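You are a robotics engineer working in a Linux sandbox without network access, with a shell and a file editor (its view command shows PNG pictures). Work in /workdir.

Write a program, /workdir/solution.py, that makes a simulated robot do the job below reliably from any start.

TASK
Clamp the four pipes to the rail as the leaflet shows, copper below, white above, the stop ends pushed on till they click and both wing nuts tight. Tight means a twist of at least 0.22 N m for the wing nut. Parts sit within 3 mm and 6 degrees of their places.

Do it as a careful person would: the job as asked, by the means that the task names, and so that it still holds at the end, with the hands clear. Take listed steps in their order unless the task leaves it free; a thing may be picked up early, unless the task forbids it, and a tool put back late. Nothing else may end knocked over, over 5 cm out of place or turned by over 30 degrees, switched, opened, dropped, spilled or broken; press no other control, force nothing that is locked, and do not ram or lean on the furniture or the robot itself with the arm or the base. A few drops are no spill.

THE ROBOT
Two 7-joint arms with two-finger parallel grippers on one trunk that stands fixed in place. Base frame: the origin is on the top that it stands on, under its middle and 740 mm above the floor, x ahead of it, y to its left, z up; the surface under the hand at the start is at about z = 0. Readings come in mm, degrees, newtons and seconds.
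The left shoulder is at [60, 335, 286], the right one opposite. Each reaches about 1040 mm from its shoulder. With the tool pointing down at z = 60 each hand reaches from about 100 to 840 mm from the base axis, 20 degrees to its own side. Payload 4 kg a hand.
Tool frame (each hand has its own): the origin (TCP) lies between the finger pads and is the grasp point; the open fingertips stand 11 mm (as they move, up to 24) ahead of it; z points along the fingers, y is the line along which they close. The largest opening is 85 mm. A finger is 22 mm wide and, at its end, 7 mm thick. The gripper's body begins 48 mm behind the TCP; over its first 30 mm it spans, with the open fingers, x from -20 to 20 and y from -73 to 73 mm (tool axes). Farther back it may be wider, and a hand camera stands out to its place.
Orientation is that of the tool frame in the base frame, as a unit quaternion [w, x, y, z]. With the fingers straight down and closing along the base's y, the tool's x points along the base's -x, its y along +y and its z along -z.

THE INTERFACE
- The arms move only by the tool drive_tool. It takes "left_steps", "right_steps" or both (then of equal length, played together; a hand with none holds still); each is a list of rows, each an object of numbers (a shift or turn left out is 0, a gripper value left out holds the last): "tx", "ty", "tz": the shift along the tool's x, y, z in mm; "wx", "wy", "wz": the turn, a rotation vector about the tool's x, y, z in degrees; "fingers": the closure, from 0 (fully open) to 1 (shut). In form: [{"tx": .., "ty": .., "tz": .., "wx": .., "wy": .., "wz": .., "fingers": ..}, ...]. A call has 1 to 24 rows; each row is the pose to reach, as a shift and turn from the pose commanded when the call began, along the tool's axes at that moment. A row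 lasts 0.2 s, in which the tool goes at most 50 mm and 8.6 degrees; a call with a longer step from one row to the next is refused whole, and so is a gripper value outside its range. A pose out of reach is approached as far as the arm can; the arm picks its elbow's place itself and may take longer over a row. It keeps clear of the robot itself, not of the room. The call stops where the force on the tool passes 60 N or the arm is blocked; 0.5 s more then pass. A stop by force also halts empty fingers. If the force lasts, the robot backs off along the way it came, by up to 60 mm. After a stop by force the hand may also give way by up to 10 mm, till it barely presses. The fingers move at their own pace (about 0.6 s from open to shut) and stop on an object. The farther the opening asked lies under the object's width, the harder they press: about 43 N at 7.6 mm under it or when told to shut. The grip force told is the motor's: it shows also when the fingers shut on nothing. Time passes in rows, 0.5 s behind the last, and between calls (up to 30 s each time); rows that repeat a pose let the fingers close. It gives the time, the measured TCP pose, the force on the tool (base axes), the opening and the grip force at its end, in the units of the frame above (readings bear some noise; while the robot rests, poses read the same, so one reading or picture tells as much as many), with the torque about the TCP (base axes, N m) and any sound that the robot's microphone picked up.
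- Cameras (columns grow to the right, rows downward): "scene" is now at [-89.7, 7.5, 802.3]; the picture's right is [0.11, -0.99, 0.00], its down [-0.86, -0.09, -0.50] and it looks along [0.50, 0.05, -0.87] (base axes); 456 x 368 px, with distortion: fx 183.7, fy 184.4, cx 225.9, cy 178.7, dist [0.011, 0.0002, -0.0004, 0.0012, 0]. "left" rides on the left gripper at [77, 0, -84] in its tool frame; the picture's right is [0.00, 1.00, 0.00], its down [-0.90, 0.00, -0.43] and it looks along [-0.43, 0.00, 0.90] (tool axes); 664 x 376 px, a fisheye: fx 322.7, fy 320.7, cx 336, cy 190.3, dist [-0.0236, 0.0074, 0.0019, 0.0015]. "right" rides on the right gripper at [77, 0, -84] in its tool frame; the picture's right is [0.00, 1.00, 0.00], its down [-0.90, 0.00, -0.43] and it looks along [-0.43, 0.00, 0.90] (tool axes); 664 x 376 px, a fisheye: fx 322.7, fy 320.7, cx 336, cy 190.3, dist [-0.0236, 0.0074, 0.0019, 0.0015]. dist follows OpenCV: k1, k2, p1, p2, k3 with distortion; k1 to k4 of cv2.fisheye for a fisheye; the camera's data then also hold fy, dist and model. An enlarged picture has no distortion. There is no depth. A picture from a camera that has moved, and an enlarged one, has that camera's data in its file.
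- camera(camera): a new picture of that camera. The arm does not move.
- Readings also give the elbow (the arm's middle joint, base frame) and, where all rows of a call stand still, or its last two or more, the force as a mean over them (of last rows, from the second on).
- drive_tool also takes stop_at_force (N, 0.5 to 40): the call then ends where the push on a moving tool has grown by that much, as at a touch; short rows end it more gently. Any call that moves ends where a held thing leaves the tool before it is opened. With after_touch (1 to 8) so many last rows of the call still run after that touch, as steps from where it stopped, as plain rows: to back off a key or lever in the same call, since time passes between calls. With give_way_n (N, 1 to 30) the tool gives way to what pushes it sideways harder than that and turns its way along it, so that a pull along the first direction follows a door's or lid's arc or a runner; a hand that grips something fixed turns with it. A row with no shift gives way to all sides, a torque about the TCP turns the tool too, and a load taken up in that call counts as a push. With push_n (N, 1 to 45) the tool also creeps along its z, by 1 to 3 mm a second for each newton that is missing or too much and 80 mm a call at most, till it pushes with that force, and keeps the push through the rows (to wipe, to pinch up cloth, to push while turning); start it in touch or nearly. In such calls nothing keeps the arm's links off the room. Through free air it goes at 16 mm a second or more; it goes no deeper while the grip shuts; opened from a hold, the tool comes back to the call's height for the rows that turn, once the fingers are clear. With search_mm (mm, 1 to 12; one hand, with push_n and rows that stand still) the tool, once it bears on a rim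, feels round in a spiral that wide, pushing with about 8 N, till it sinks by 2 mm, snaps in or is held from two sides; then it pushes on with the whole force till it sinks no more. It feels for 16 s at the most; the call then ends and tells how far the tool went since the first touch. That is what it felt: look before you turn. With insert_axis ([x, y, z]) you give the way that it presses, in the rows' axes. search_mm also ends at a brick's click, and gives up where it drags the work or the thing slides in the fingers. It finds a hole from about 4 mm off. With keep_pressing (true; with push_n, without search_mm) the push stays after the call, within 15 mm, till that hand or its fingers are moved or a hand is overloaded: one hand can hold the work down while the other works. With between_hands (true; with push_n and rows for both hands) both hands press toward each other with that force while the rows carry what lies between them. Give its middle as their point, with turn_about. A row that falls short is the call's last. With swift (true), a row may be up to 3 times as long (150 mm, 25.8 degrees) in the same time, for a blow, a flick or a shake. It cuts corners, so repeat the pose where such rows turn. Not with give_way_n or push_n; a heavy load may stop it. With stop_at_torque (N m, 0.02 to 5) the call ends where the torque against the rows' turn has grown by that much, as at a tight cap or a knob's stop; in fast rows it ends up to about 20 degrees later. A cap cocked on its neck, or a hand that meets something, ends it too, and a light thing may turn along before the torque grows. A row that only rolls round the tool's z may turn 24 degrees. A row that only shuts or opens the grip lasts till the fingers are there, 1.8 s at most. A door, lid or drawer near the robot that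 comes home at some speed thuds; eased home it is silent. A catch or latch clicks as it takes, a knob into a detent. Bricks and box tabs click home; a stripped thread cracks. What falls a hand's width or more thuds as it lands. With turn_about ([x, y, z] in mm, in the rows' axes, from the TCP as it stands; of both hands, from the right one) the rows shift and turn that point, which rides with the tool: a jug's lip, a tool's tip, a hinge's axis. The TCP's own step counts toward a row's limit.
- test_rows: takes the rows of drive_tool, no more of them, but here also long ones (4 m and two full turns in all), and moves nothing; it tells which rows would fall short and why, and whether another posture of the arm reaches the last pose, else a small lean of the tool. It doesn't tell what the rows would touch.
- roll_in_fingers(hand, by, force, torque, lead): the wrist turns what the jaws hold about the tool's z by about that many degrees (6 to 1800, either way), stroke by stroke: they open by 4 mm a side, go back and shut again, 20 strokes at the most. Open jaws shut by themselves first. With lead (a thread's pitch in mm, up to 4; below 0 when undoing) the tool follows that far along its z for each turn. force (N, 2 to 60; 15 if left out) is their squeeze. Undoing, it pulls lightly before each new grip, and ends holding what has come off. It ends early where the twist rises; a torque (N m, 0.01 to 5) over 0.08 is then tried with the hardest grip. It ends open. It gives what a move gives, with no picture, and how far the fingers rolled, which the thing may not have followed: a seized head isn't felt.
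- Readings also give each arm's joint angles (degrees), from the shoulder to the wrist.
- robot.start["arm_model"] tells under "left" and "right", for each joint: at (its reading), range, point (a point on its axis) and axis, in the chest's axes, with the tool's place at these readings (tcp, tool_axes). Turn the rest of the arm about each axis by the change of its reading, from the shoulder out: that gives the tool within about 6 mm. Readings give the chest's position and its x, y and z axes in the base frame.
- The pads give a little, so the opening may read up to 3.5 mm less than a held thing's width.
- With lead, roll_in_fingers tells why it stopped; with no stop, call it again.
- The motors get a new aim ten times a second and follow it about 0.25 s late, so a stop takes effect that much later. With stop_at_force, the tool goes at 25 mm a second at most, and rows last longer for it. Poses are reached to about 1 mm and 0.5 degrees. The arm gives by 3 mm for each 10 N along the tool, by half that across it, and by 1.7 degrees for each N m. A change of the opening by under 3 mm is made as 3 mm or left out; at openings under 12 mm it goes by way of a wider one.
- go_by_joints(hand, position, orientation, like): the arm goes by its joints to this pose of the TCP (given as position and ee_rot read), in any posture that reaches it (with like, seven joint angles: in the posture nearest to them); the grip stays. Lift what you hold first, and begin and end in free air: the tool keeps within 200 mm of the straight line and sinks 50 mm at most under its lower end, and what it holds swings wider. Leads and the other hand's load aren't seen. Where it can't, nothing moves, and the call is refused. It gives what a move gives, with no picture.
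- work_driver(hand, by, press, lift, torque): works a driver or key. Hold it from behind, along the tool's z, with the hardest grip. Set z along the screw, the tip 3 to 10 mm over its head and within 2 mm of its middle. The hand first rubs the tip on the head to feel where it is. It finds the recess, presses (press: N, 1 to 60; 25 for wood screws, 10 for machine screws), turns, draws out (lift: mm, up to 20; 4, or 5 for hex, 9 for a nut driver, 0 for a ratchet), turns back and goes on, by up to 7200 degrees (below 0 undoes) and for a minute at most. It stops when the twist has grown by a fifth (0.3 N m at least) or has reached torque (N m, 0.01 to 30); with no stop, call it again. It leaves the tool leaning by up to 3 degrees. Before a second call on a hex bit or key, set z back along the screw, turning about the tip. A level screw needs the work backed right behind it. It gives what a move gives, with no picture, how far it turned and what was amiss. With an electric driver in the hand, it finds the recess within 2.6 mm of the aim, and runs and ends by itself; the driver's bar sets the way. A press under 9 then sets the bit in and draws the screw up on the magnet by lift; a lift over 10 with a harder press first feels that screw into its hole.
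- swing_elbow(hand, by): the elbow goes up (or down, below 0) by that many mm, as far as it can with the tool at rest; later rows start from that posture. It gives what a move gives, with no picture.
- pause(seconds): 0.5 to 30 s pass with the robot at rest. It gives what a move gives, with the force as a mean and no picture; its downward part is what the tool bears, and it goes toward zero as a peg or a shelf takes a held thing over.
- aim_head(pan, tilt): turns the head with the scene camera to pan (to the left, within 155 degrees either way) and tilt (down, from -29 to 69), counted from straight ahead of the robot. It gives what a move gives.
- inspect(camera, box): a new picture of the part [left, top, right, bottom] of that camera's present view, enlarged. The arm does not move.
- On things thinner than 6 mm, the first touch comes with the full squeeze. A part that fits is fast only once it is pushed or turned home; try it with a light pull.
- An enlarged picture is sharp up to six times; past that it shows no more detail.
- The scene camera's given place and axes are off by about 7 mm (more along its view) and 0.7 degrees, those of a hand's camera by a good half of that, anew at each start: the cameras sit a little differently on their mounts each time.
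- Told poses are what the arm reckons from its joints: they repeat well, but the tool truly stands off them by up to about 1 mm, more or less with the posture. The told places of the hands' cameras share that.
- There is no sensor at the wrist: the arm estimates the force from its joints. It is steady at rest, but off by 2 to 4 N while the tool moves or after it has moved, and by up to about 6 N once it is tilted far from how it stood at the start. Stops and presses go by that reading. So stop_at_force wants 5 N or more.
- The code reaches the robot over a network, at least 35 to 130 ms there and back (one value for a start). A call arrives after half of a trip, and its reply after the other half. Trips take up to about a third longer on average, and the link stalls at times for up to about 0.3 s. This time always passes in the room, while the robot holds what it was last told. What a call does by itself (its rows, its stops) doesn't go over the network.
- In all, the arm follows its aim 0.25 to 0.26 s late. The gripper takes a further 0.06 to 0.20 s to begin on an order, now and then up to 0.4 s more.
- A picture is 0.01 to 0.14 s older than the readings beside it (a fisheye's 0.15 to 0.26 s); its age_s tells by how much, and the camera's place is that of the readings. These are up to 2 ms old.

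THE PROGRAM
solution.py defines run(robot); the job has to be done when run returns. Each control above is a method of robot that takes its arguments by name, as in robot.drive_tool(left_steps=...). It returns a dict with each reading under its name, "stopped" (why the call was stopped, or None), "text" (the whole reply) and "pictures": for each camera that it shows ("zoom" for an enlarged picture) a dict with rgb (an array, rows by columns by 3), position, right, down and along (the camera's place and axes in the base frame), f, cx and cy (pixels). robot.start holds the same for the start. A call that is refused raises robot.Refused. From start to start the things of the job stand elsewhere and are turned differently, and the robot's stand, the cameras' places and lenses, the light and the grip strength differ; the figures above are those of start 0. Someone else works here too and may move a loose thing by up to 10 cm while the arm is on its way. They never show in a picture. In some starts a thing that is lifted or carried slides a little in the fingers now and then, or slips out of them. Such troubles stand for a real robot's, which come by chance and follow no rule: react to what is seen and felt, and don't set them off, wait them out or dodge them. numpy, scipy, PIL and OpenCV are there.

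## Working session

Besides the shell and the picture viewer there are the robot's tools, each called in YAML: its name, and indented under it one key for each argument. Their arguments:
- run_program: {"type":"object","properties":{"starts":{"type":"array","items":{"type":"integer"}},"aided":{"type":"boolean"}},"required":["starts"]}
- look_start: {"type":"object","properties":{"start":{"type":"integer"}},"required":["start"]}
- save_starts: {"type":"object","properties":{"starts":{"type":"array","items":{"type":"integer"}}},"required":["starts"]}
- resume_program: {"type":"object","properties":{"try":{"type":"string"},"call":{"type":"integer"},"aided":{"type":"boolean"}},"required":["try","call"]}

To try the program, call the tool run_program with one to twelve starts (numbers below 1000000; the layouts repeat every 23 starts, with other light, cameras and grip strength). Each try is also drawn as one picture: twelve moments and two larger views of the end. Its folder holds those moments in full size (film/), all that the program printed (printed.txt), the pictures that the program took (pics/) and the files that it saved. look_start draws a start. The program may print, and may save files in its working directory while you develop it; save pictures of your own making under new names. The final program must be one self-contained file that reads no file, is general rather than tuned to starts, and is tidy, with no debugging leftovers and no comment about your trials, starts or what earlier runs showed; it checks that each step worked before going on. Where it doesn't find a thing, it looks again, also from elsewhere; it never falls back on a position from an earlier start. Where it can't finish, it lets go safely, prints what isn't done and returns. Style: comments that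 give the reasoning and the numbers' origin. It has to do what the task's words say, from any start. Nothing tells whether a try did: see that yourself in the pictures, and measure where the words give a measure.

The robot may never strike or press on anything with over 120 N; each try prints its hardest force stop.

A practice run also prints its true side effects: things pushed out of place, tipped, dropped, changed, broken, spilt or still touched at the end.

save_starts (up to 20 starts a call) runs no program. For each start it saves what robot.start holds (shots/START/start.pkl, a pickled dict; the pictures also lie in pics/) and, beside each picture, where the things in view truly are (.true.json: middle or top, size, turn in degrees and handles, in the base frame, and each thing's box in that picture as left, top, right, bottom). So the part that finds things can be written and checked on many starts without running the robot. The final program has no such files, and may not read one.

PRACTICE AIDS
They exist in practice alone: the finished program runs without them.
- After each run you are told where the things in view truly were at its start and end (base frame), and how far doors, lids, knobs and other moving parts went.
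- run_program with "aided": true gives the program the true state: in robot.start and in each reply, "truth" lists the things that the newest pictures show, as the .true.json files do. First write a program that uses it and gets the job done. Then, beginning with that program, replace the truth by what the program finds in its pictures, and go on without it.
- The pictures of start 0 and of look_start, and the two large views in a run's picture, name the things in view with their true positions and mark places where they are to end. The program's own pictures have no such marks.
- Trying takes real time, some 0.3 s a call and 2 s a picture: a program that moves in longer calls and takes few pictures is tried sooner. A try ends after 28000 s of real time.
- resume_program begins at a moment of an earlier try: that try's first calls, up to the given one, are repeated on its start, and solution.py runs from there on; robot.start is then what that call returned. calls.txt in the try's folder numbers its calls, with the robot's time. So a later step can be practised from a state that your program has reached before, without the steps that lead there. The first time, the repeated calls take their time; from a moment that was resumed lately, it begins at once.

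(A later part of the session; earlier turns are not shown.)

```bash
cd /workdir && sed -n 900,1360p solution.py
```

```text
def tip(opening):
    return np.interp(opening, OPENINGS, TIPS)


@functools.lru_cache(None)
def finger_model(opening):
    """The gripper's front, which its camera sees: the palm, and for each finger its tip, pad and knuckle."""
    inner, end = opening / 2, tip(opening)
    solids = [block(-20, 20, -73, 73, -80, -48)]
    for turn in (FLAT, ABOUT):
        solids += [block(-PAD, PAD, inner, inner + 6.5, end - 7, end, turn),
                   block(-PAD, PAD, inner, inner + 13, end - 38, end - 7, turn),
                   block(-20, 20, inner, inner + 28, -48, end - 38, turn)]
    return Model(solids)


@functools.lru_cache(None)
def hand_model(opening):
    """The same with the gripper's body, the wrist, and the camera's bracket, to which the robot
    itself gives up to 10 mm more room than it takes."""
    return Model(finger_model(opening).solids + [post(43, -138, -80), block(-60, 102, -14, 14, -121, -85),
                                                 block(-46, 78, -48, 48, -170, -138), post(48, -355, -170)])


def lowest(tool, opening):
    """The height of the fingers' lowest corner."""
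    return apply(tool, finger_model(opening).points)[:, 2].min()


def raised(frame, height):
    return shift(z=height) @ frame


def at_height(frame, height):
    return raised(frame, height - frame[2, 3])


def creep(start, end, step):
    """Poses a short row apart, for a gentle touch."""
    return [blend(start, end, share) for share in np.linspace(0, 1, int(gap(start, end)[0] / step) + 2)]


def sweep(start, goal, corners, turn, count):
    """Tool poses along a line through some corners. The hand turns about the upright by `turn`,
    while its lean goes over from that of the start to that of the goal."""
    shares = np.linspace(0, 1, count)
    lengths = np.r_[0, np.cumsum(np.linalg.norm(np.diff(corners, axis=0), axis=1) + 1e-6)]
    leans = [unit(np.cross(tool[:3, 2], Z)) * np.arccos(np.clip(-tool[2, 2], -1, 1)) for tool in (start, goal)]
    path = np.tile(np.eye(4), (count, 1, 1))
    path[:, :3, 3] = np.transpose([np.interp(shares * lengths[-1], lengths, column) for column in corners.T])
    path[:, :3, :3] = (Rotation.from_rotvec(leans[0] + np.outer(shares, leans[1] - leans[0]))
                       * Rotation.from_rotvec(np.outer(shares, Z * turn), degrees=True)
                       * Rotation.from_rotvec(-leans[0])).as_matrix() @ start[:3, :3]
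    return list(path)


class Chain:
    """An arm's joints, from the robot's own model of them. `hurdles` are the bodies that stand as high as its links."""

    WRIST, UPPER_ARM, FOREARM = 310.0, 420.8, 314.4     # between the joints' points in that model
    RADIUS = 47.0                                       # of the links

    def __init__(self, start, side, hurdles):
        model, chest = start["arm_model"][side], pose(start["chest position"], np.transpose(start["chest axes"]))
        self.zero, self.ranges = np.array(model["at"]), np.array(model["range"])
        self.points, self.axes = apply(chest, model["point"]), unit(model["axis"] @ chest[:3, :3].T)
        self.tool = chest @ pose(model["tcp"], np.transpose(model["tool_axes"]))
        self.shoulder, self.hurdles = np.r_[self.points[0, :2], self.points[1, 2]], hurdles

    def reckon(self, joints):
        """For rows of joint angles: the tool's poses, how they change with each joint (in m and rad),
        and the joints' places."""
        frames, points, axes = np.tile(np.eye(4), (len(joints), 1, 1)), [], []
        for point, axis, angles in zip(self.points, self.axes, (joints - self.zero).T):
            points.append(frames[:, :3, :3] @ point + frames[:, :3, 3])
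            axes.append(frames[:, :3, :3] @ axis)
            turns = Rotation.from_rotvec(np.outer(angles, axis), degrees=True).as_matrix()
            frames[:, :3, :3] = frames[:, :3, :3] @ turns
            frames[:, :3, 3] = points[-1] - frames[:, :3, :3] @ point
        frames = frames @ self.tool
        return frames, np.dstack([np.cross(axes, frames[:, :3, 3] - points) / 1000, axes]).transpose(1, 2, 0), points

    def leeway(self, elbow, wrist):
        """How far the links stay from the hurdles, for places of the elbow and the wrist as seen from the shoulder."""
        shares = np.linspace(0, 1, 15)[:, None, None]
        points = self.shoulder + np.vstack([shares * elbow, elbow + shares * (wrist - elbow)])
        least = np.full(points.shape[1], np.inf)
        for model, place in self.hurdles:
            for solid in model.solids:
                distances = solid.distance(apply(inverse(place @ solid.frame), points.reshape(-1, 3)))
                least = np.minimum(least, distances.reshape(len(points), -1).min(0))
        return least.reshape(elbow.shape[:-1]) - self.RADIUS

    def strain(self, joints, leeway):
        """What it costs to be near a hurdle, near the joints' ends, or near a straight wrist. That has to
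        spin to follow the tool, and may come out of it bent the other way, with little turn left."""
        margins = np.minimum(joints - self.ranges[:, 0], self.ranges[:, 1] - joints) / (30, 20, 100, 20, 100, 18, 40)
        margins = np.concatenate([margins, (joints[..., 5:6] - 5) / 30, leeway[..., None] / 30], -1)
        return 6 * (np.clip(1 - margins, 0, 1.5) ** 2).sum(-1)

    def rehearse(self, joints, paths):
        """The strain and the leeway along each of some equally long paths. The robot follows rows
        with the least motion of its joints, and so does this."""
        joints, strains, leeways = np.tile(joints, (len(paths), 1)), [], []
        for goals in np.swapaxes(paths, 0, 1):
            for _ in range(3):
                frames, slopes, points = self.reckon(joints)
                errors = np.c_[(goals - frames)[:, :3, 3] / 1000,
                               Rotation.from_matrix(goals[:, :3, :3] @ frames[:, :3, :3].swapaxes(1, 2)).as_rotvec()]
                damped = slopes @ slopes.swapaxes(1, 2) + 1e-4 * np.eye(6)
                steps = slopes.swapaxes(1, 2) @ np.linalg.solve(damped, errors[..., None])
                joints = np.clip(joints + np.degrees(steps[..., 0]), *self.ranges.T)
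            leeways.append(self.leeway(points[3] - self.shoulder, points[5] - self.shoulder))
            strains.append(self.strain(joints, leeways[-1]) + 20 * (np.linalg.norm(errors, axis=1) > 0.02))
        return np.transpose(strains), np.transpose(leeways)

    def elbow(self, tool):
        """The highest place of the elbow for a pose, and the wrist's place, both from the shoulder."""
        line = apply(tool, -self.WRIST * Z) - self.shoulder
        length = np.linalg.norm(line)
        along = min((self.UPPER_ARM ** 2 - self.FOREARM ** 2 + length ** 2) / (2 * length), self.UPPER_ARM)
        upward = unit(Z - line * line[2] / length ** 2)
        return along * unit(line) + np.sqrt(self.UPPER_ARM ** 2 - along ** 2) * upward, line

    def cost(self, tool):
        """What it costs to hold a pose with the elbow up. The joints' ranges are alike both ways,
        so the signs of the angles don't matter."""
        elbow, wrist = self.elbow(tool)
        forearm, hinge = unit(wrist - elbow), unit(np.cross(Z, wrist))
        bend = np.cross(forearm, tool[:3, 2])
        cosines = [1, 1, 1, unit(elbow) @ forearm, unit(bend) @ hinge, forearm @ tool[:3, 2], -unit(bend) @ tool[:3, 1]]
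        joints = np.degrees(np.arccos(np.clip(cosines, -1, 1)))
        # Right over the shoulder the arm has to swing round. On its way across, it has to pass before the mast.
        across = -wrist[1] / self.shoulder[1]
        margins = np.array([np.hypot(wrist[0], wrist[1]) - 60,
                            self.shoulder[0] + wrist[0] / across + 10 if across > 0.85 else 70])
        if margins.min() < 0 or not (10 < joints[3] < 146 and joints[4] < 135 and 8 < joints[5] < 122):
            return np.inf
        leeway = self.leeway(elbow, wrist)
        if leeway < 5:
            return np.inf
        return self.strain(joints, leeway) + 6 * (np.maximum(1 - margins / (180, 70), 0) ** 2).sum()


HOVER = 110.0       # this high over its place, even the lowest clamp clears the stud's tip


class Arm:
    """One arm with its hand and camera."""

    def __init__(self, robot, readings, side, hurdles):
        self.robot, self.readings, self.side = robot, readings, side
        self.sign = 1 if side == "left" else -1
        self.chain = Chain(robot.start, side, hurdles)
        self.aim = self.pose            # the pose last commanded, from which rows count
        self.lens = robot.start["pictures"][side]
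        self.mount = inverse(self.pose) @ Picture(self.lens).told
        self.correction = np.eye(4)     # of the camera's pose, from the calibration
        self.rail = None                # the rail's pose as this arm reckons it
        self.load = None                # the part in the hand, with its pose in the tool's frame
        self.width = 0                  # of what the fingers last closed on
        self.pitch = 0                  # of the hand when it took up its load

    def call(self, control, **arguments):
        reply = getattr(self.robot, control)(**arguments)
        self.readings.update(reply)
        return reply

    def read(self, name):
        return np.array(self.readings[f"{self.side}_{name}"], float)

    @property
    def pose(self):
        return pose(self.read("position"), Rotation.from_quat(np.roll(self.read("ee_rot"), -1)).as_matrix())

    @property
    def opening(self):
        return round(float(self.read("width")))

    @property
    def roll(self):
        """The last joint's angle from its stop; it falls as the hand turns clockwise, seen from above."""
        return 180 - self.sign * self.read("joint angles")[6]

    @property
    def leeway(self):
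        return self.chain.leeway(self.read("elbow") - self.chain.shoulder, self.chain.elbow(self.pose)[1])

    @property
    def fingers(self):
        return Body(finger_model(self.opening), self.pose)

    def outline(self, opening):
        """Points all over the hand and its load, in the tool's frame."""
        points = Body(hand_model(opening), FLAT).points
        return np.vstack([points, self.load.body.points]) if self.load else points

    def row(self, goal, opening=None):
        row = dict(zip(("tx", "ty", "tz", "wx", "wy", "wz"), twist(inverse(self.aim) @ goal).tolist()))
        return row if opening is None else dict(row, fingers=float(np.interp(opening, OPENINGS, CLOSURES)))

    def drive(self, path, opening=None, **options):
        """Follow a list of poses, and end at rest. Returns the reply, which tells of a stop."""
        poses = []
        for start, end in zip([self.aim] + path, path):
            distance, angle = gap(start, end)
            count = int(max(distance / 48, angle / 8.3)) + 1
            poses += [blend(start, end, (i + 1) / count) for i in range(count)]
        # 20 rows turn by less than half a turn, so that their rotation vectors don't wrap round.
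        for first in range(0, len(poses), 20):
            chunk = poses[first:first + 20]
            rows = [self.row(goal, opening) for goal in chunk + chunk[-1:]]
            reply = self.call("drive_tool", **{f"{self.side}_steps": rows}, **options)
            self.follow(chunk[-1], reply)
            self.mind_load()
            if reply["stopped"]:
                break
        return reply

    def mind_load(self):
        """The pads give by up to 3.5 mm; fingers that have closed further have lost their load."""
        if self.load and self.opening < self.width - 6:
            name, self.load = self.load.kind.name, None
            raise Setback(f"the {name} slipped out of the {self.side} hand")

    def follow(self, goal, reply):
        """Keep track of the commanded pose, which isn't told. A stop leaves it about where the tool
        is. In free air the measured pose is blended in, as errors in the rows' axes would add up."""
        way = goal[:3, 3] - self.aim[:3, 3]
        if reply["stopped"] and gap(self.aim, goal)[1] < 1:
            self.aim = shift(*unit(way) * (unit(way) @ (self.pose - self.aim)[:3, 3])) @ self.aim
        else:
            self.aim = goal
        distance, angle = gap(self.aim, self.pose)
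        if np.linalg.norm(self.read("wrist_force")) < 8 and (distance > 4 or angle > 2):
            self.aim = self.pose
        elif np.linalg.norm(self.read("wrist_force")) < 4 and not reply["stopped"]:
            self.aim = blend(self.aim, self.pose, 0.4)

    def move(self, path, opening=None):
        """Follow a path through free air."""
        reply = self.drive(path, opening)
        distance, angle = gap(self.pose, path[-1])
        if reply["stopped"] or distance > 6 or angle > 3:
            self.aim = self.pose
            raise Setback(f"the {self.side} arm didn't arrive: {reply['stopped'] or 'out of reach'}")

    def feel(self, goal, slow=4.0, beyond=0.0, force=6):
        """Go straight to a pose and on beyond it, till something is touched. The stop comes 0.25 s late,
        so the last stretch is taken slowly. Returns by how much the tool is short of the pose."""
        way = unit((goal - self.aim)[:3, 3])
        # The force reading drifts while the arm moves; an early stop is only believed if it recurs.
        for threshold in (force, force + 5):
            near = shift(*-way * np.clip(way @ (goal - self.aim)[:3, 3], 0, slow)) @ goal
            reply = self.drive(creep(near, shift(*way * beyond) @ goal, 1.2), stop_at_force=threshold)
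            short = way @ (goal - self.pose)[:3, 3]
            if not reply["stopped"] or short < 1.5:
                break
        return short

    def grip(self, opening):
        """Only move the fingers; such a row lasts till they are there."""
        self.call("drive_tool", **{f"{self.side}_steps": [{"fingers": self.row(self.aim, opening)["fingers"]}]})

    def close_on(self, width):
        self.grip(SHUT)
        self.width = width
        if abs(self.opening - width) > 4:
            found = self.opening
            self.grip(max(found, width) + 12)
            raise Setback(f"the {self.side} hand closed to {found} mm instead of {width}")

    def leave(self, opening):
        """Let go, and rise."""
        self.load = None
        self.grip(opening)
        self.rise()

    def rise(self, height=HOVER):
        """Near the robot's body or its other arm the hand may not get all the way up; no part is over 44 mm high."""
        start = self.pose[2, 3]
        if self.drive([raised(self.aim, height)])["stopped"] or self.pose[2, 3] < start + 45:
            raise Setback(f"the {self.side} hand can't rise")

    def reaches(self, path):
        rows, last = [self.row(goal) for goal in path], np.zeros(3)
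        for row in rows:    # past half a turn, the rotation vector has to run on rather than wrap round
            turn = np.array([row["wx"], row["wy"], row["wz"]])
            last = min(turn, turn - 360 * unit(turn), key=lambda choice: np.linalg.norm(choice - last))
            row.update(zip(("wx", "wy", "wz"), last.tolist()))
        try:
            reply = self.robot.test_rows(**{f"{self.side}_steps": rows})
        except self.robot.Refused:
            return False
        return "every row is in reach" in reply["text"]

    def bearing(self, point):
        return heading(point - self.chain.shoulder)

    def lift_elbow(self, tolerance):
        """Rows let the elbow wander to the side."""
        drop = (self.chain.shoulder + self.chain.elbow(self.pose)[0] - self.read("elbow"))[2]
        if drop > tolerance:
            self.swing_elbow(drop + 10)

    def swing_elbow(self, rise):
        with contextlib.suppress(self.robot.Refused):
            self.call("swing_elbow", hand=self.side, by=float(rise))

    def lookout(self, point, yaw, pitch, distance, aside=0):
        """The tool's pose from which a point is seen a little above the fingers."""
        tool = tool_pose((0, 0, 0), yaw, pitch)
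        return shift(*(point - apply(tool @ self.mount, (aside, -0.1 * distance, distance)))) @ tool

    def develop(self, data):
        """A picture's told place differs from the hand's by up to a millimetre; what counts is the hand's."""
        turn = Picture(data).told[:3, :3] @ self.mount[:3, :3].T
        return Picture(dict(data, position=self.pose[:3, 3] + turn @ self.mount[:3, 3]), self.correction)

    def look(self):
        return self.develop(self.call("camera", camera=self.side)["pictures"][self.side])

    def look_at(self, body, margin=12):
        """An enlarged picture of a body and a margin round it."""
        camera = self.pose @ self.mount @ self.correction
        pixels = Picture(self.lens).project(apply(body.pose, body.model.points), camera)
        size = np.array(self.lens["rgb"].shape[1::-1])
        scale = self.lens["f"] / np.linalg.norm((camera - body.pose)[:3, 3])
        low = np.clip(pixels.min(0) - margin * scale, 0, size - 110)
        high = np.clip(pixels.max(0) + margin * scale, low + 110, size)     # sharp up to six times
        reply = self.call("inspect", camera=self.side, box=[int(value) for value in (*low, *high)])
        return self.develop(reply["pictures"]["zoom"])


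# ------------------------------------------------------------------ what is on the table

# The robot's own mast (foot, plate and pole) and the columns of its arms, measured in the hands' pictures.
ROBOT_BODIES = [Body(Model([post(51, 0, 80), block(-116, 66, -25, 25, 78, 104), post(18, 104, 118, shift(-88)),
                            post(17, 0, 700, pose((-5, 0, 100), Y * -11))]), FLAT),
                *(Body(Model([post(50, 0, 200), post(58, 200, 350)]), shift(60, y)) for y in (-332, 332))]
# The wood that a pipe or a cover starts on, in that part's frame.
RACK = Model([block(-92, 92, -48, 48, -25, -15), block(-92, -68, -48, 48, -25, -5), block(68, 92, -48, 48, -25, -5)])
BATTEN = Model([block(-14, 14, -35, 35, -16, -2)])
# The leaflet, an A3 sheet at 61 degrees, with the strut behind it and 15 mm to spare at either side.
LEAFLET = Model([block(-3, 302, -225, 225, -160, 0)])
# What the pipes, the stop ends and the fingers round them pass through or hide, in the rail's frame.
WORKSPACE = Model([block(-146, 180, -64, 64, 0, 120)])
NEEDED = {GREEN: 4, BLACK: 2, COVER: 2, COPPER: 2, WHITE: 2, STOP_END: 4, NUT: 2}


class Table:
    """All that has been seen of the table and the things on it."""

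    def __init__(self):
        self.wood = np.zeros(GROUND.shape[:2])          # how much oftener wood has been seen than green
        self.top = np.zeros(GROUND.shape[:2], np.uint8)
        self.rail, self.leaflet, self.stands = None, [], []
        self.unfit = []                                 # bodies in the places where a part couldn't be set down
        self.loose, self.fitted = [], []                # the poses of fitted parts are in the rail's frame

    def assembly(self, rail=None, without=None):
        rail = self.rail if rail is None else rail
        return [] if rail is None else [Body(RAIL.model, rail)] + [
            Body(part.kind.model, rail @ part.pose) for part in self.fitted if part is not without]

    def bodies(self, without=None, trust=0):
        return (ROBOT_BODIES + self.leaflet + self.stands + self.assembly()
                + [part.body for part in self.loose if part is not without and part.trust > trust])

    def things(self):
        """The bodies that aren't wooden, each with its colour, from the lowest up."""
        parts = [(part.body, part.kind.colours[0]) for part in self.loose if part.trust > CERTAIN]
        return (parts + list(zip(self.assembly(), ["grey"] + [part.kind.colours[0] for part in self.fitted]))
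                + [(body, "grey") for body in ROBOT_BODIES + self.leaflet])

    @property
    def workspace(self):
        return Body(WORKSPACE, self.rail)

    @property
    def finished(self):
        """The assembly as it will be in the end."""
        return [Body(kind.model, self.rail @ goal) for kind, goal in STEPS]

    def missing(self, kinds):
        parts = self.fitted + [part for part in self.loose if part.trust > SURE]
        return [kind for kind in kinds if sum(part.kind is kind for part in parts) < NEEDED[kind]]

    def map(self, view):
        """Add the wood that a view shows. The floor may be wooden too, so the top is the outline round
        that stretch of it, parted from the rest by the green edge, of which most lies near the robot."""
        self.wood += cv2.morphologyEx(view.share("wood"), cv2.MORPH_OPEN, disc(4)) - view.share("green")
        count, stretches = cv2.connectedComponents(cv2.morphologyEx(np.uint8(self.wood > 0), cv2.MORPH_OPEN, disc(3)))
        if count > 1:
            weights = np.exp(-np.linalg.norm(GROUND, axis=2) / 150)
            nearest = 1 + np.bincount(stretches.ravel(), weights.ravel())[1:].argmax()
            outline = cv2.convexHull(cv2.findNonZero(np.uint8(stretches == nearest)))
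            self.top = cv2.fillConvexPoly(np.zeros_like(self.top), outline, 1)

    def find_leaflet(self):
        """The leaflet's foot is a line with wood before it and past its ends, and none to be seen behind it,
        where the sheet leans back. A rough search for that pattern leads a fine one."""
        bare, hidden = np.float32(self.wood > 0), np.float32(self.top & (self.wood <= 0))
        cv2.circle(hidden, to_cells(self.rail[:3, 3]).astype(int).tolist(), round(160 / CELL), 0, -1)
        spots, yaws = GROUND[::12, ::12, :2].reshape(-1, 2), np.arange(0, 360, 5)
        for play in (14, 3):
            pattern = [(bare, grid([-play, -play - 12], span(200, 25))),
                       (bare / 2, grid([10, 25], [-220 - play, -210 - play, 210 + play, 220 + play])),
                       (2 * hidden, grid([play, 30, 70], np.linspace(play - 210, 210 - play, 17)))]
            scores = [sum(sample(image, to_cells(spots[:, None] + points @ spin(Z, yaw)[:2, :2].T)).mean(1)
                          for image, points in pattern) / 3.5 for yaw in yaws]
            best = np.unravel_index(np.argmax(scores), np.shape(scores))
            foot = pose([*spots[best[1]], 0], Z * yaws[best[0]])
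            spots, yaws = spots[best[1]] + grid(span(40, 2), span(40, 2)), yaws[best[0]] + span(6, 0.5)
        if np.max(scores) > 0.75:
            self.leaflet[:] = [Body(LEAFLET, foot @ spin(Y, -61))]

    def note(self, view):
        """Bring the list of loose parts up to date with a view."""
        for body in self.leaflet + self.assembly():
            view.cover(body)
        wood = view.share("wood")
        self.loose = [part for part in self.loose if view.filled(part.body, wood) < 0.6]
        for part in self.loose:
            if part.trust > CERTAIN and view.filled(part.body, wood) < 0.2:
                view.cover(part.body)
        # Large things first, since a corner of one may pass for a small one.
        for kinds in ([COPPER, WHITE], [GREEN], [BLACK, COVER], [STOP_END, NUT]):
            for part in view.find(kinds, self.top):
                self.add(part)

    def holds(self, part):
        return sample(self.top, to_cells(part.core)[None]).mean() > 0.7

    def add(self, part):
        """Take a find into the list, unless it is off the top or a better one is in its place."""
        if part.trust < POSSIBLE or not self.holds(part):
            return
        rivals = [other for other in self.loose if part.overlaps(other)]
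        if all(part.rank > other.rank for other in rivals):
            self.loose = [other for other in self.loose if other not in rivals] + [part]
            stand = {COPPER: RACK, WHITE: RACK, COVER: BATTEN}.get(part.kind)
            if stand and part.trust > SURE and not self.fitted:
                self.stands = [body for body in self.stands if gap(body.pose, part.pose)[0] > 20]
                self.stands.append(Body(stand, level(part.pose) @ shift(z=part.kind.rests[0][2, 3] - part.pose[2, 3])))

    def free_spots(self, origin):
        """A few places to set a part down, with their costs: roomy, handy for both arms, not far from where
        the part comes from, and away from the edge, over which it might bounce if it slipped out."""
        spots = grid(np.arange(160, 660, 30), np.arange(-280, 300, 30))
        margins = CELL * sample(cv2.distanceTransform(self.top, cv2.DIST_L2, 5), to_cells(spots)[None])[0]
        rings = [circle_samples(radius, 5, 15)[:, :3] for radius in (10, 30, 50, 70, 90)]
        bodies, options, chosen = self.bodies() + self.unfit + [self.workspace], [], []
        for spot, margin in zip(spots[margins > 55], margins[margins > 55]):
            crowding = next((len(rings) - count for count, ring in enumerate(rings)
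                             if clearance(ring + [*spot, 0], bodies) < 12), 0)
            options.append((crowding + np.linalg.norm(spot - (380, 30)) / 300 + np.linalg.norm(spot - origin) / 100
                            + (max(140 - margin, 0) / 40) ** 2, spot))
        for cost, spot in sorted(options, key=lambda option: option[0]):
            if len(chosen) < 5 and all(np.linalg.norm(spot - other) > 55 for _, other in chosen):
                chosen.append((cost, spot))
```

```bash
cd /workdir && sed -n 1360,1768p solution.py
```

```text
                chosen.append((cost, spot))
        return chosen


# ---------------------------------------------------------------------------- planning

# `hold` is the part's pose in the tool's frame. `placement` is its place in the rail's frame, or None
# if it is only to be set down elsewhere, with the hand at `last_pitch`.
Plan = namedtuple("Plan", "cost arm part grasp hold width placement last_pitch opening", defaults=[None])
PITCHES = (0, -15, 15, -30, 30)
PITCH_RANGE = (-60, 45)     # beyond it, the back of the hand or its camera meets the table


def tippings(kind):
    """Pairs of the hand's pitch as it takes a part, and the turn by which it then tips it. A nut rights
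    itself from a tilt of up to 49 degrees, so the hand may leave the last 35 of a turn to it."""
    return [(45, 90), (-45, -90)] + [(15, 90), (0, 90), (-15, -90), (45, 125), (-45, -125)] * (kind is NUT)


def same_way_up(first, second):
    return first[2, :3] @ second[2, :3] > 0.9


def placements(kind, place, goal):
    """The poses that count as the goal and that a part can be brought into without tipping it."""
    return [goal @ twin for twin in kind.twins if same_way_up(goal @ twin, place)]


def on_wings(kind, width):
    """Whether a grip is from one wing tip of a nut to the other."""
    return kind is NUT and width == NUT.widths[0]


def grasp_at(point, yaw, pitch, dip, width):
    """The tool's pose with the pads on a point, and their lowest corners `dip` below it.
    Leaning fingers reach further on; at 45 degrees these corners lie right under the point."""
    fingertips = tool_pose((pitch / 6.5, 0, PAD * abs(np.sin(np.radians(pitch))) - dip), 0, pitch)
    return pose(point, Z * yaw) @ fingertips @ shift(z=-tip(width))


def plain_grasps(kind):
    """Grasps across a part's width, in its level frame, each with a cost for being off the middle or
    shallow, and whether the part can be fitted in it. A stop end is pushed on with the camera over its
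    mouth and the wrist not leaning toward the other hand; a nut is turned about the tool's axis."""
    for facing, offset, pitch, dip in itertools.product((0, 180), kind.offsets, PITCHES, kind.dips):
        yield (abs(offset) / 25 + abs(pitch) / 15 + kind.dips[0] - dip,
               grasp_at(offset * X, facing, pitch, dip, kind.widths[1]),
               {STOP_END: facing == 0 and pitch <= 0, NUT: pitch == 0}.get(kind, True))


def lifting_grasps(kind, place):
    """Grasps just to move a part, however it lies, with their costs, holds, widths, and the part's breadth
    between the fingers. These close level, and so turn the part square to their pads."""
    for axis, width in kind.widths.items():
        for roll in range(0, 180 if kind.is_round and axis else 1, 15):
            part = place @ spin(X, roll)
            slope, across = abs(part[2, axis]), unit(part[:3, axis] * (1, 1, 0))
            if slope > (0.14 if kind.is_round else 0.72):
                continue
            square = pose(part[:3, 3], Rotation.align_vectors([across], [part[:3, axis]])[0].as_matrix() @ part[:3, :3])
            breadth = max(round(np.ptp(apply(part, kind.model.points) @ across)), width)
            tilt_cost = slope * (50 if on_wings(kind, width) else 5)
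            for facing, offset, pitch, dip in itertools.product(
                    (-90, 90), kind.offsets, range(-45, 46, 15), (8, 5, 1.5, 0)):
                # Leaning pads have to go deeper. Gripped near its lower end, a steep part would meet the palm.
                if abs(pitch) <= 10 * dip and offset * part[2, 0] > -12:
                    grasp = grasp_at(apply(part, offset * X), heading(across) + facing, pitch, dip, width)
                    cost = abs(offset) / 25 + abs(pitch) / 15 + (8 - dip) / 2 + tilt_cost
                    yield cost, grasp, inverse(grasp) @ square, width, breadth


def tipping_grasps(kind, place, moves):
    """Grasps of a part that lies the wrong way up, for some pairs of a pitch and a turn; with their costs,
    holds and widths, the hand's last pitch, and the part's pose afterward. The pads' corners stay inside
    the part's present bottom and the face that comes to lie below."""
    stands_round = kind.is_round and abs(place[2, 0]) > 0.7
    for roll, (axis, width), facing, (pitch, turn) in itertools.product(
            range(0, 180 if stands_round else 1, 30), kind.widths.items(), (-90, 90), moves):
        part, way = place @ spin(X, roll), np.sign(turn)
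        frame = pose(part[:3, 3], Z * (heading(part[:3, axis]) + facing))
        after, slope = frame @ spin(Y, turn) @ inverse(frame) @ part, abs(part[2, axis])
        if slope < 0.45 and any(placements(kind, after, rest) for rest in kind.rests):
            x, _, z = apply(inverse(frame) @ part, kind.model.points).T
            contact = apply(inverse(frame) @ part, WING_EDGE * on_wings(kind, width))[0]
            sin, cos = PAD * np.abs([np.sin(np.radians(pitch)), np.cos(np.radians(pitch))])
            ahead = way * min((way * x).max() - cos - 1.3, way * contact + abs(pitch) / 6.5)
            # A rolled nut creeps out from between level pads, so the hand rolls with it, though only by
            # so much that the lower finger still gets the low wing. A leaning pad's corner would miss that.
            lean = 0.6 * np.degrees(np.arcsin(part[2, axis])) * np.sign(part[:3, axis] @ frame[:3, 1])
            grasp = frame @ spin(X, lean) @ tool_pose((ahead, 0, 0), 0, pitch) @ shift(z=-tip(width))
            depth = max(part[2, 3] + z.min() + 0.6, part[2, 3] - 8.5 - sin) - lowest(grasp, width)
            grasp = shift(*frame[:3, :3] @ spin(X, lean)[:3, 2] * depth / np.cos(np.radians(lean))) @ grasp
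            cost = abs(pitch - turn - np.clip(pitch - turn, *PITCH_RANGE)) / 15 + slope * abs(pitch)
            yield cost, grasp, inverse(grasp) @ part, width, pitch - turn, after


def turns_needed(kind, place, goal, most=2):
    if placements(kind, place, goal):
        return 0
    grasps = tipping_grasps(kind, place, [move for move in tippings(kind) if abs(move[0]) == 45]) if most else ()
    return 1 + min((turns_needed(kind, after, goal, most - 1) for *_, after in grasps), default=np.inf)


def room(tool, width, bodies, margins=(20, 12, 8)):
    """What it costs to bring the open hand down to a pose, and the opening that suits it best."""
    options = []
    for margin in margins:
        points = Body(hand_model(width + margin), tool).points
        least = min(clearance(points + height * Z, bodies) for height in (0, 20, 50, HOVER))
        cost = (max(9 - least, 0) / 4) ** 2 + (margins[0] - margin) / 8
        # With under 2 mm to spare a finger may well touch, so that is a last resort.
        options.append((cost + 30 * (least < 2) if least > 0.5 else np.inf, width + margin))
        if least > 9:
            break
    return min(options)


def is_shallow(plan):
    """Whether the fingertips have to go right down to what the part lies on: for a cover, which is
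    thin, and for a nut's wings, one of which may lie on the table."""
    height = lowest(plan.grasp, plan.width)
    if plan.part.kind is COVER:
        return height > plan.part.pose[2, 3] - 3
    return on_wings(plan.part.kind, plan.width) and height < 1.5


def cheapest(candidates, complete):
    """The best of some plans whose costs can only grow when they are worked out in full."""
    best = None
    for candidate in sorted(candidates, key=lambda candidate: candidate.cost):
        if candidate.cost >= (best.cost if best else np.inf):
            break
        candidate = complete(candidate)
        if candidate.cost < (best.cost if best else np.inf):
            best = candidate
    return best


class Planner:
    """Chooses arms, grasps and places to set things down."""

    def __init__(self, table, arms):
        self.table, self.arms = table, arms
        self.barred = []    # pairs of an arm and a pose that it turned out not to reach

    def strain(self, arm, tool):
        if any(arm is other and np.less(gap(tool, place), (12, 10)).all() for other, place in self.barred):
            return np.inf
        return max(arm.chain.cost(tool), arm.chain.cost(raised(tool, HOVER)))

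    def options(self, part, goal, fitters):
        """Ways to take a part: to fit it, to tip it toward the right way up, or to move it where it is handier."""
        kind, turns = part.kind, 0 if part.stray else min(turns_needed(part.kind, part.pose, goal), 3)
        # Two turns are seldom needed, so first look at a part that may lie otherwise than it seemed.
        base = 6 * turns - 4 * (turns > 1 and bool(part.guesses)) + 12 * (part.trust < SURE)
        lifts = list(lifting_grasps(kind, part.pose))
        tips = list(tipping_grasps(kind, part.pose, tippings(kind))) if turns else []
        for arm in self.arms:
            def plan(cost, grasp, hold, width, placement, last_pitch, breadth=None):
                cost += base + self.strain(arm, grasp) + gap(arm.aim, grasp)[0] / 400
                return Plan(cost if lowest(grasp, width) > 0 else np.inf,
                            arm, part, grasp, hold, width, placement, last_pitch, breadth or width)

            for cost, relative, suits in plain_grasps(kind) if turns == 0 and not part.stray else ():
                grasp = level(part.pose) @ relative
                hold = inverse(grasp) @ part.pose
                for placement in placements(kind, part.pose, goal) if suits and arm in fitters else ():
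                    target = arm.rail @ placement @ inverse(hold)
                    yield plan(cost + self.strain(arm, target), grasp, hold, kind.widths[1], placement, None)
            for cost, grasp, hold, width, pitch, after in tips:
                if turns_needed(kind, after, goal, 1) < turns:
                    yield plan(cost + 0.5 * (arm not in fitters), grasp, hold, width, None, pitch)
            for cost, grasp, hold, width, breadth in lifts:
                yield plan(cost + 12 * (not part.stray), grasp, hold, width, None, yaw_and_pitch(grasp)[1], breadth)

    def choose(self, parts, goal, fitters):
        """The best plan for getting one of these parts to the goal, or None."""
        def complete(plan):
            bodies = self.table.bodies(plan.part, SURE)     # a doubtful find is left to the hand's sense of touch
            grasp = raised(plan.grasp, 4 * (is_shallow(plan) and plan.part.kind is COVER))
            cost, opening = room(grasp, plan.opening, bodies, (10,) if is_shallow(plan) else (20, 12, 8))
            if plan.placement is None and clearance(Body(finger_model(plan.width), grasp).points, bodies) < 1:
                cost = np.inf
            if plan.placement is not None and cost < np.inf:
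                cost += room(self.table.rail @ plan.placement @ inverse(plan.hold), plan.width, bodies, (12, 8))[0]
            return plan._replace(cost=plan.cost + cost, opening=opening)

        return cheapest([plan for part in parts for plan in self.options(part, goal, fitters)], complete)

    def must_move(self, part, goal):
        """Whether a part has fallen, is in the way, or will be shut in by the assembly as that grows."""
        bodies, plans = self.table.finished + ROBOT_BODIES, self.options(part, goal, ())
        doubt = 10 if part.kind in SMALL and part.trust < 1 else 1     # in the place of a part seen from afar
        return part.stray or clearance(part.body.points, [self.table.workspace]) < doubt or (
            gap(part.pose, self.table.rail)[0] < 280
            and not any(room(plan.grasp, plan.width, bodies)[0] < 2 for plan in plans if plan.cost < np.inf))

    def parking(self, arm, pitch, goal, fitters):
        """The best way for a hand at this pitch to set its load down, with the next grasp in mind."""
        kind, hold, bodies = arm.load.kind, arm.load.pose, self.table.bodies() + self.table.finished
        # However the part has turned between the pads, it is to lie square on the table, or in one of its rests.
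        ups = np.vstack([np.eye(3), -np.eye(3)] + [(rest @ twin)[2, :3] for rest in kind.rests for twin in kind.twins])
        ups = ups @ (tool_pose((0, 0, 0), 0, pitch) @ hold)[:3, :3].T
        pitch += np.degrees(np.arcsin(ups[ups[:, 2].argmax(), 0]))

        def on_table(pitch):
            turn = (tool_pose((0, 0, 0), 0, pitch) @ hold)[:3, :3]
            return pose(-Z * (kind.model.points @ turn[2]).min(), turn)

        lying, tool = on_table(pitch), on_table(np.clip(pitch, *PITCH_RANGE)) @ inverse(hold)
        candidates = []
        for (cost, spot), yaw in itertools.product(self.table.free_spots(arm.aim[:2, 3]), range(0, 360, 30)):
            place = pose([*spot, 0], Z * yaw)
            candidates.append(Plan(cost + self.strain(arm, place @ tool) + gap(arm.aim, place @ tool)[1] / 100, arm,
                                   Part(kind, place @ lying), place @ tool, hold, arm.width, None, pitch))

        def complete(plan):
            cost, opening = room(plan.grasp, plan.width, bodies, (16, 10))
            cramped = clearance(plan.part.body.points, bodies + self.table.unfit + [self.table.workspace]) < 10
            if cramped or not self.table.holds(plan.part):
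                cost = np.inf
            if cost < np.inf and goal is not None:
                later = self.choose([plan.part], goal, fitters)
                cost += min(later.cost if later else np.inf, 30) / 2
            return plan._replace(cost=plan.cost + cost, opening=opening)

        return cheapest(sorted(candidates, key=lambda plan: plan.cost)[:24], complete)


# ----------------------------------------------------------------------------- the job

# Places to look from, for the left hand (x, y, z, yaw, pitch); the right hand mirrors them.
FIRST_LOOKS = [(560, 170, 340, 180, -15), (330, 230, 360, 180, -15), (210, 130, 360, 90, -15)]
MORE_LOOKS = [[(250, 300, 260, 180, 10), (300, 0, 260, 135, -10), (480, 60, 260, 90, -15), (650, 250, 260, 90, -15),
               (680, 400, 260, 90, -15)],
              [(100, 130, 280, -130, 20), (-80, 130, 260, -90, 20)]]
PARK = (400, 560, 380)                          # beside the work and over the leaflet
MOST_SEARCHES = 12                              # of up to three minutes each
PASSAGE = [(320, 170), (110, 115), (-110, 115)]  # between an arm's column and the mast


class Job:
    """The two arms, and what is known of the table."""

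    def __init__(self, robot):
        readings = dict(robot.start)
        self.robot, self.table = robot, Table()
        self.arms = [Arm(robot, readings, side, self.table.leaflet) for side in ("left", "right")]
        self.planner = Planner(self.table, self.arms)
        self.handled = None     # the kind of part that a hand last went for
        self.mishaps = {}       # for each kind, where a part of it last went astray
        self.searches = 0       # how often a part has been searched for
        self.fast = False       # whether the present step's part has clicked or been tightened, if it has to
        self.wings = 0.0        # the heading on the rail of the wings of the nut last tightened

    def other(self, arm):
        return self.arms[arm is self.arms[0]]

    # ---- moving about

    def route(self, arm, goal, then, opening):
        """A path that keeps the hand and its load clear of the room, and that the arm can follow
        on to the poses `then`. Paths may rise, go by the passage, and turn the wrist either way."""
        start = arm.aim
        passage = np.array(PASSAGE) * (1, arm.sign)
        detours = [passage[:0]] + [passage[i:j][::way] for i in range(3) for j in range(i + 1, 4)
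                                   for way in ((1, -1) if j > i + 1 else (1,))]
        turns = wrap(yaw_and_pitch(goal)[0] - yaw_and_pitch(start)[0]) + np.array([-360, 0, 360])
        onward = [blend(first, second, share) for first, second in zip([goal, *then], then) for share in (0.5, 1)]
        # An arm that is nearly stretched can only rise if it draws in.
        inward = unit((arm.chain.shoulder - start[:3, 3])[:2]) / 2 * (abs(arm.read("joint angles")[3]) < 35)
        paths, costs, rehearsals = [], [], []
        for height, detour, turn in itertools.product((0, 125, 165, 210, 280, 380), detours, turns):
            ends = np.maximum([start[2, 3], goal[2, 3]], height)
            rises = ends - (start[2, 3], goal[2, 3])
            if abs(turn) > 440 or (height and rises.sum() < 10):
                continue
            corners = np.vstack([start[:2, 3] + rises[0] * inward, detour, goal[:2, 3]])
            corners = np.c_[corners, np.linspace(*ends, len(corners))]
            length = np.linalg.norm(np.diff(corners, axis=0), axis=1).sum()
            path = sweep(start, goal, corners, turn, min(int(max(length / 47, abs(turn) / 24)) + 2, 19))
            # A pose is repeated at a corner, which the lagging arm would cut.
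            paths.append(path[:1] * 2 * bool(rises[0]) + path[1:-1] + path[-1:] * 2 * bool(rises[1]) + [goal])
            costs.append((length + 2 * rises.sum()) / 200 + abs(turn) / 150)
            path = sweep(start, goal, corners, turn, 20)
            rehearsals.append([(start + path[0]) / 2] + path + [blend(path[-1], goal, 0.5), goal] + onward)
        strains = arm.chain.rehearse(arm.read("joint angles"), np.array(rehearsals))[0]
        costs += strains.max(1) / 2 + strains[:, -1]
        points, bodies = arm.outline(opening), self.table.bodies() + [Body(hand_model(WIDE_OPEN), self.other(arm).pose)]
        margin = min(18, *[clearance(apply(tool, points), bodies) - 2 for tool in (start, goal)])
        leeway = min(0, arm.chain.leeway(*arm.chain.elbow(start)) - 2)
        clear = (paths[index] for index in np.argsort(costs) if all(
            clearance(apply(tool, points), bodies) > margin and arm.chain.leeway(*arm.chain.elbow(tool)) > leeway
            for first, second in zip([start] + paths[index], paths[index]) for tool in creep(first, second, 25)[1:]))
        for path in itertools.islice(clear, 5):
            if arm.reaches(path + list(then)):
                return path
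        raise OutOfReach(f"the {arm.side} arm has no way to {goal[:3, 3].round()}")

    def travel(self, arm, goal, then=(), alone=True, opening=WIDE_OPEN):
        """Go to a pose through free air, with the other arm out of the way; an empty hand opens."""
        if alone:
            self.park(self.other(arm))
        # Right beside the other arm's column, the robot allows hardly any move but one away from it.
        away = (arm.aim[:3, 3] - self.other(arm).chain.shoulder) * (1, 1, 0)
        if np.linalg.norm(away) < 185 and gap(arm.aim, goal)[0] > 70:
            arm.drive([shift(*35 * unit(away)) @ arm.aim])
        arm.lift_elbow(25)
        path, opening = self.route(arm, goal, then, arm.opening if arm.load else opening), None if arm.load else opening
        if arm.chain.rehearse(arm.read("joint angles"), np.array([path + list(then)]))[1].min() > 35:
            return arm.move(path, opening)
        # The elbow is kept right up where the upper arm has to pass over the leaflet's top.
        for first in range(0, len(path), 3):
            arm.lift_elbow(6)
            arm.move(path[first:first + 3], opening)
        arm.lift_elbow(6)

    def go_to_any(self, arm, goals):
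        """Go to the handiest of some poses that the arm can get to."""
        for goal in sorted(goals, key=lambda tool: arm.chain.cost(tool) + gap(arm.aim, tool)[1] / 200)[:4]:
            with contextlib.suppress(Setback):
                return self.travel(arm, goal)
        raise OutOfReach(f"the {arm.side} arm has no way to {goals[0][:3, 3].round()}")

    def go_over(self, arm, point, pitches, distance):
        """Go to where the camera sees a point of the table, from any side."""
        self.go_to_any(arm, [arm.lookout(point * (1, 1, 0), arm.bearing(point) + roll, pitch, distance)
                             for roll in range(60, 301, 60) for pitch in pitches])

    def carrying_height(self, arm, tool):
        """How far to lift a part that is only moved across the table. It is to clear the other parts,
        yet not to fall far if it slips out."""
        points, bodies = apply(tool, arm.outline(arm.opening)), self.table.bodies()
        return next((height for height in (60, 85) if clearance(points + height * Z, bodies) > 20), HOVER)

    def park(self, arm):
        """Go aside, with the hand turned about as it is now, but away from the last joint's ends."""
        place = np.array(PARK) * (1, arm.sign, 1)
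        if np.linalg.norm(arm.aim[:3, 3] - place) > 20:
            roll = np.clip(-arm.sign * arm.read("joint angles")[6], -100, 100)
            self.travel(arm, tool_pose(place, arm.bearing(place) + 180 + roll), alone=False)

    # ---- looking

    def tour(self, looks):
        """Yield an arm with a wide picture from each of the places that it can get to."""
        for arm in sorted(self.arms, key=lambda arm: abs(arm.aim[1, 3])):
            for x, y, z, yaw, pitch in looks:
                with contextlib.suppress(Setback):
                    self.travel(arm, tool_pose((x, arm.sign * y, z), arm.sign * yaw, pitch))
                    yield arm, arm.look()

    def view(self, picture, fingers):
        view = View(picture, ROBOT_BODIES + [fingers])
        self.table.map(view)
        return view

    def survey(self):
        """Find the rail, calibrate both cameras on it, and then find the leaflet and the parts."""
        shots, rails = [], []
        for looks in (FIRST_LOOKS, MORE_LOOKS[0]):
            for arm, picture in self.tour(looks):
                shots.append((arm, picture, arm.fingers))
                rails += self.view(picture, arm.fingers).find([RAIL], self.table.top)
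            rail = max(rails, key=lambda part: part.trust, default=None)
            if rail and rail.trust > POSSIBLE:
                break
        else:
            raise Hopeless("the rail wasn't found")
        self.table.rail = rail.pose
        self.table.find_leaflet()
        for arm in sorted(self.arms, key=lambda arm: abs(arm.aim[1, 3])):
            self.calibrate(arm)
        self.table.wood[:] = 0
        views = [self.view(picture.corrected(arm.correction), fingers) for arm, picture, fingers in shots]
        self.table.find_leaflet()
        for view in views:
            self.table.note(view)
        self.search(MORE_LOOKS, NEEDED)

    def search(self, tours, kinds):
        """Look from more places for as long as parts of these kinds are missing."""
        for looks in tours:
            if self.table.missing(kinds):
                for arm, picture in self.tour(looks):
                    self.table.note(self.view(picture, arm.fingers))
                    if not self.table.missing(kinds):
                        return

    def calibrate(self, arm):
        """Views from four sides tell the camera's offset, which turns with the hand, from the rail's place."""
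        bearing, fits = arm.bearing(self.table.rail[:3, 3]), []
        for roll, pitch, distance, aside in ((50, -15, 300, -100), (135, 10, 290, 100), (225, -25, 310, -100),
                                             (310, 0, 290, 100), (180, -10, 350, 0), (90, -10, 350, 0)):
            if len(fits) < 4:
                with contextlib.suppress(Setback):
                    self.travel(arm, arm.lookout(self.table.rail[:3, 3], bearing + roll, pitch, distance, aside))
                    picture = arm.look_at(Body(RAIL.model, self.table.rail), 25)
                    fit = Fit(picture, RAIL.model, self.table.rail, self.table.rail, [9, 9, 7, 1, 1, 2], [arm.fingers],
                              grid(span(18, 1.5), span(18, 1.5), span(9, 4.5), [0], [0], span(1.5, 0.75)))
                    fits += [fit] if fit.support > 0.55 else []
        if len(fits) < 3:
            raise Hopeless(f"the {arm.side} camera doesn't see the rail well enough")
        arm.correction, arm.rail = calibrate(fits, self.table.rail)
        self.table.rail = arm.rail

    # ---- taking and leaving parts

    def look_about(self, arm, point):
```

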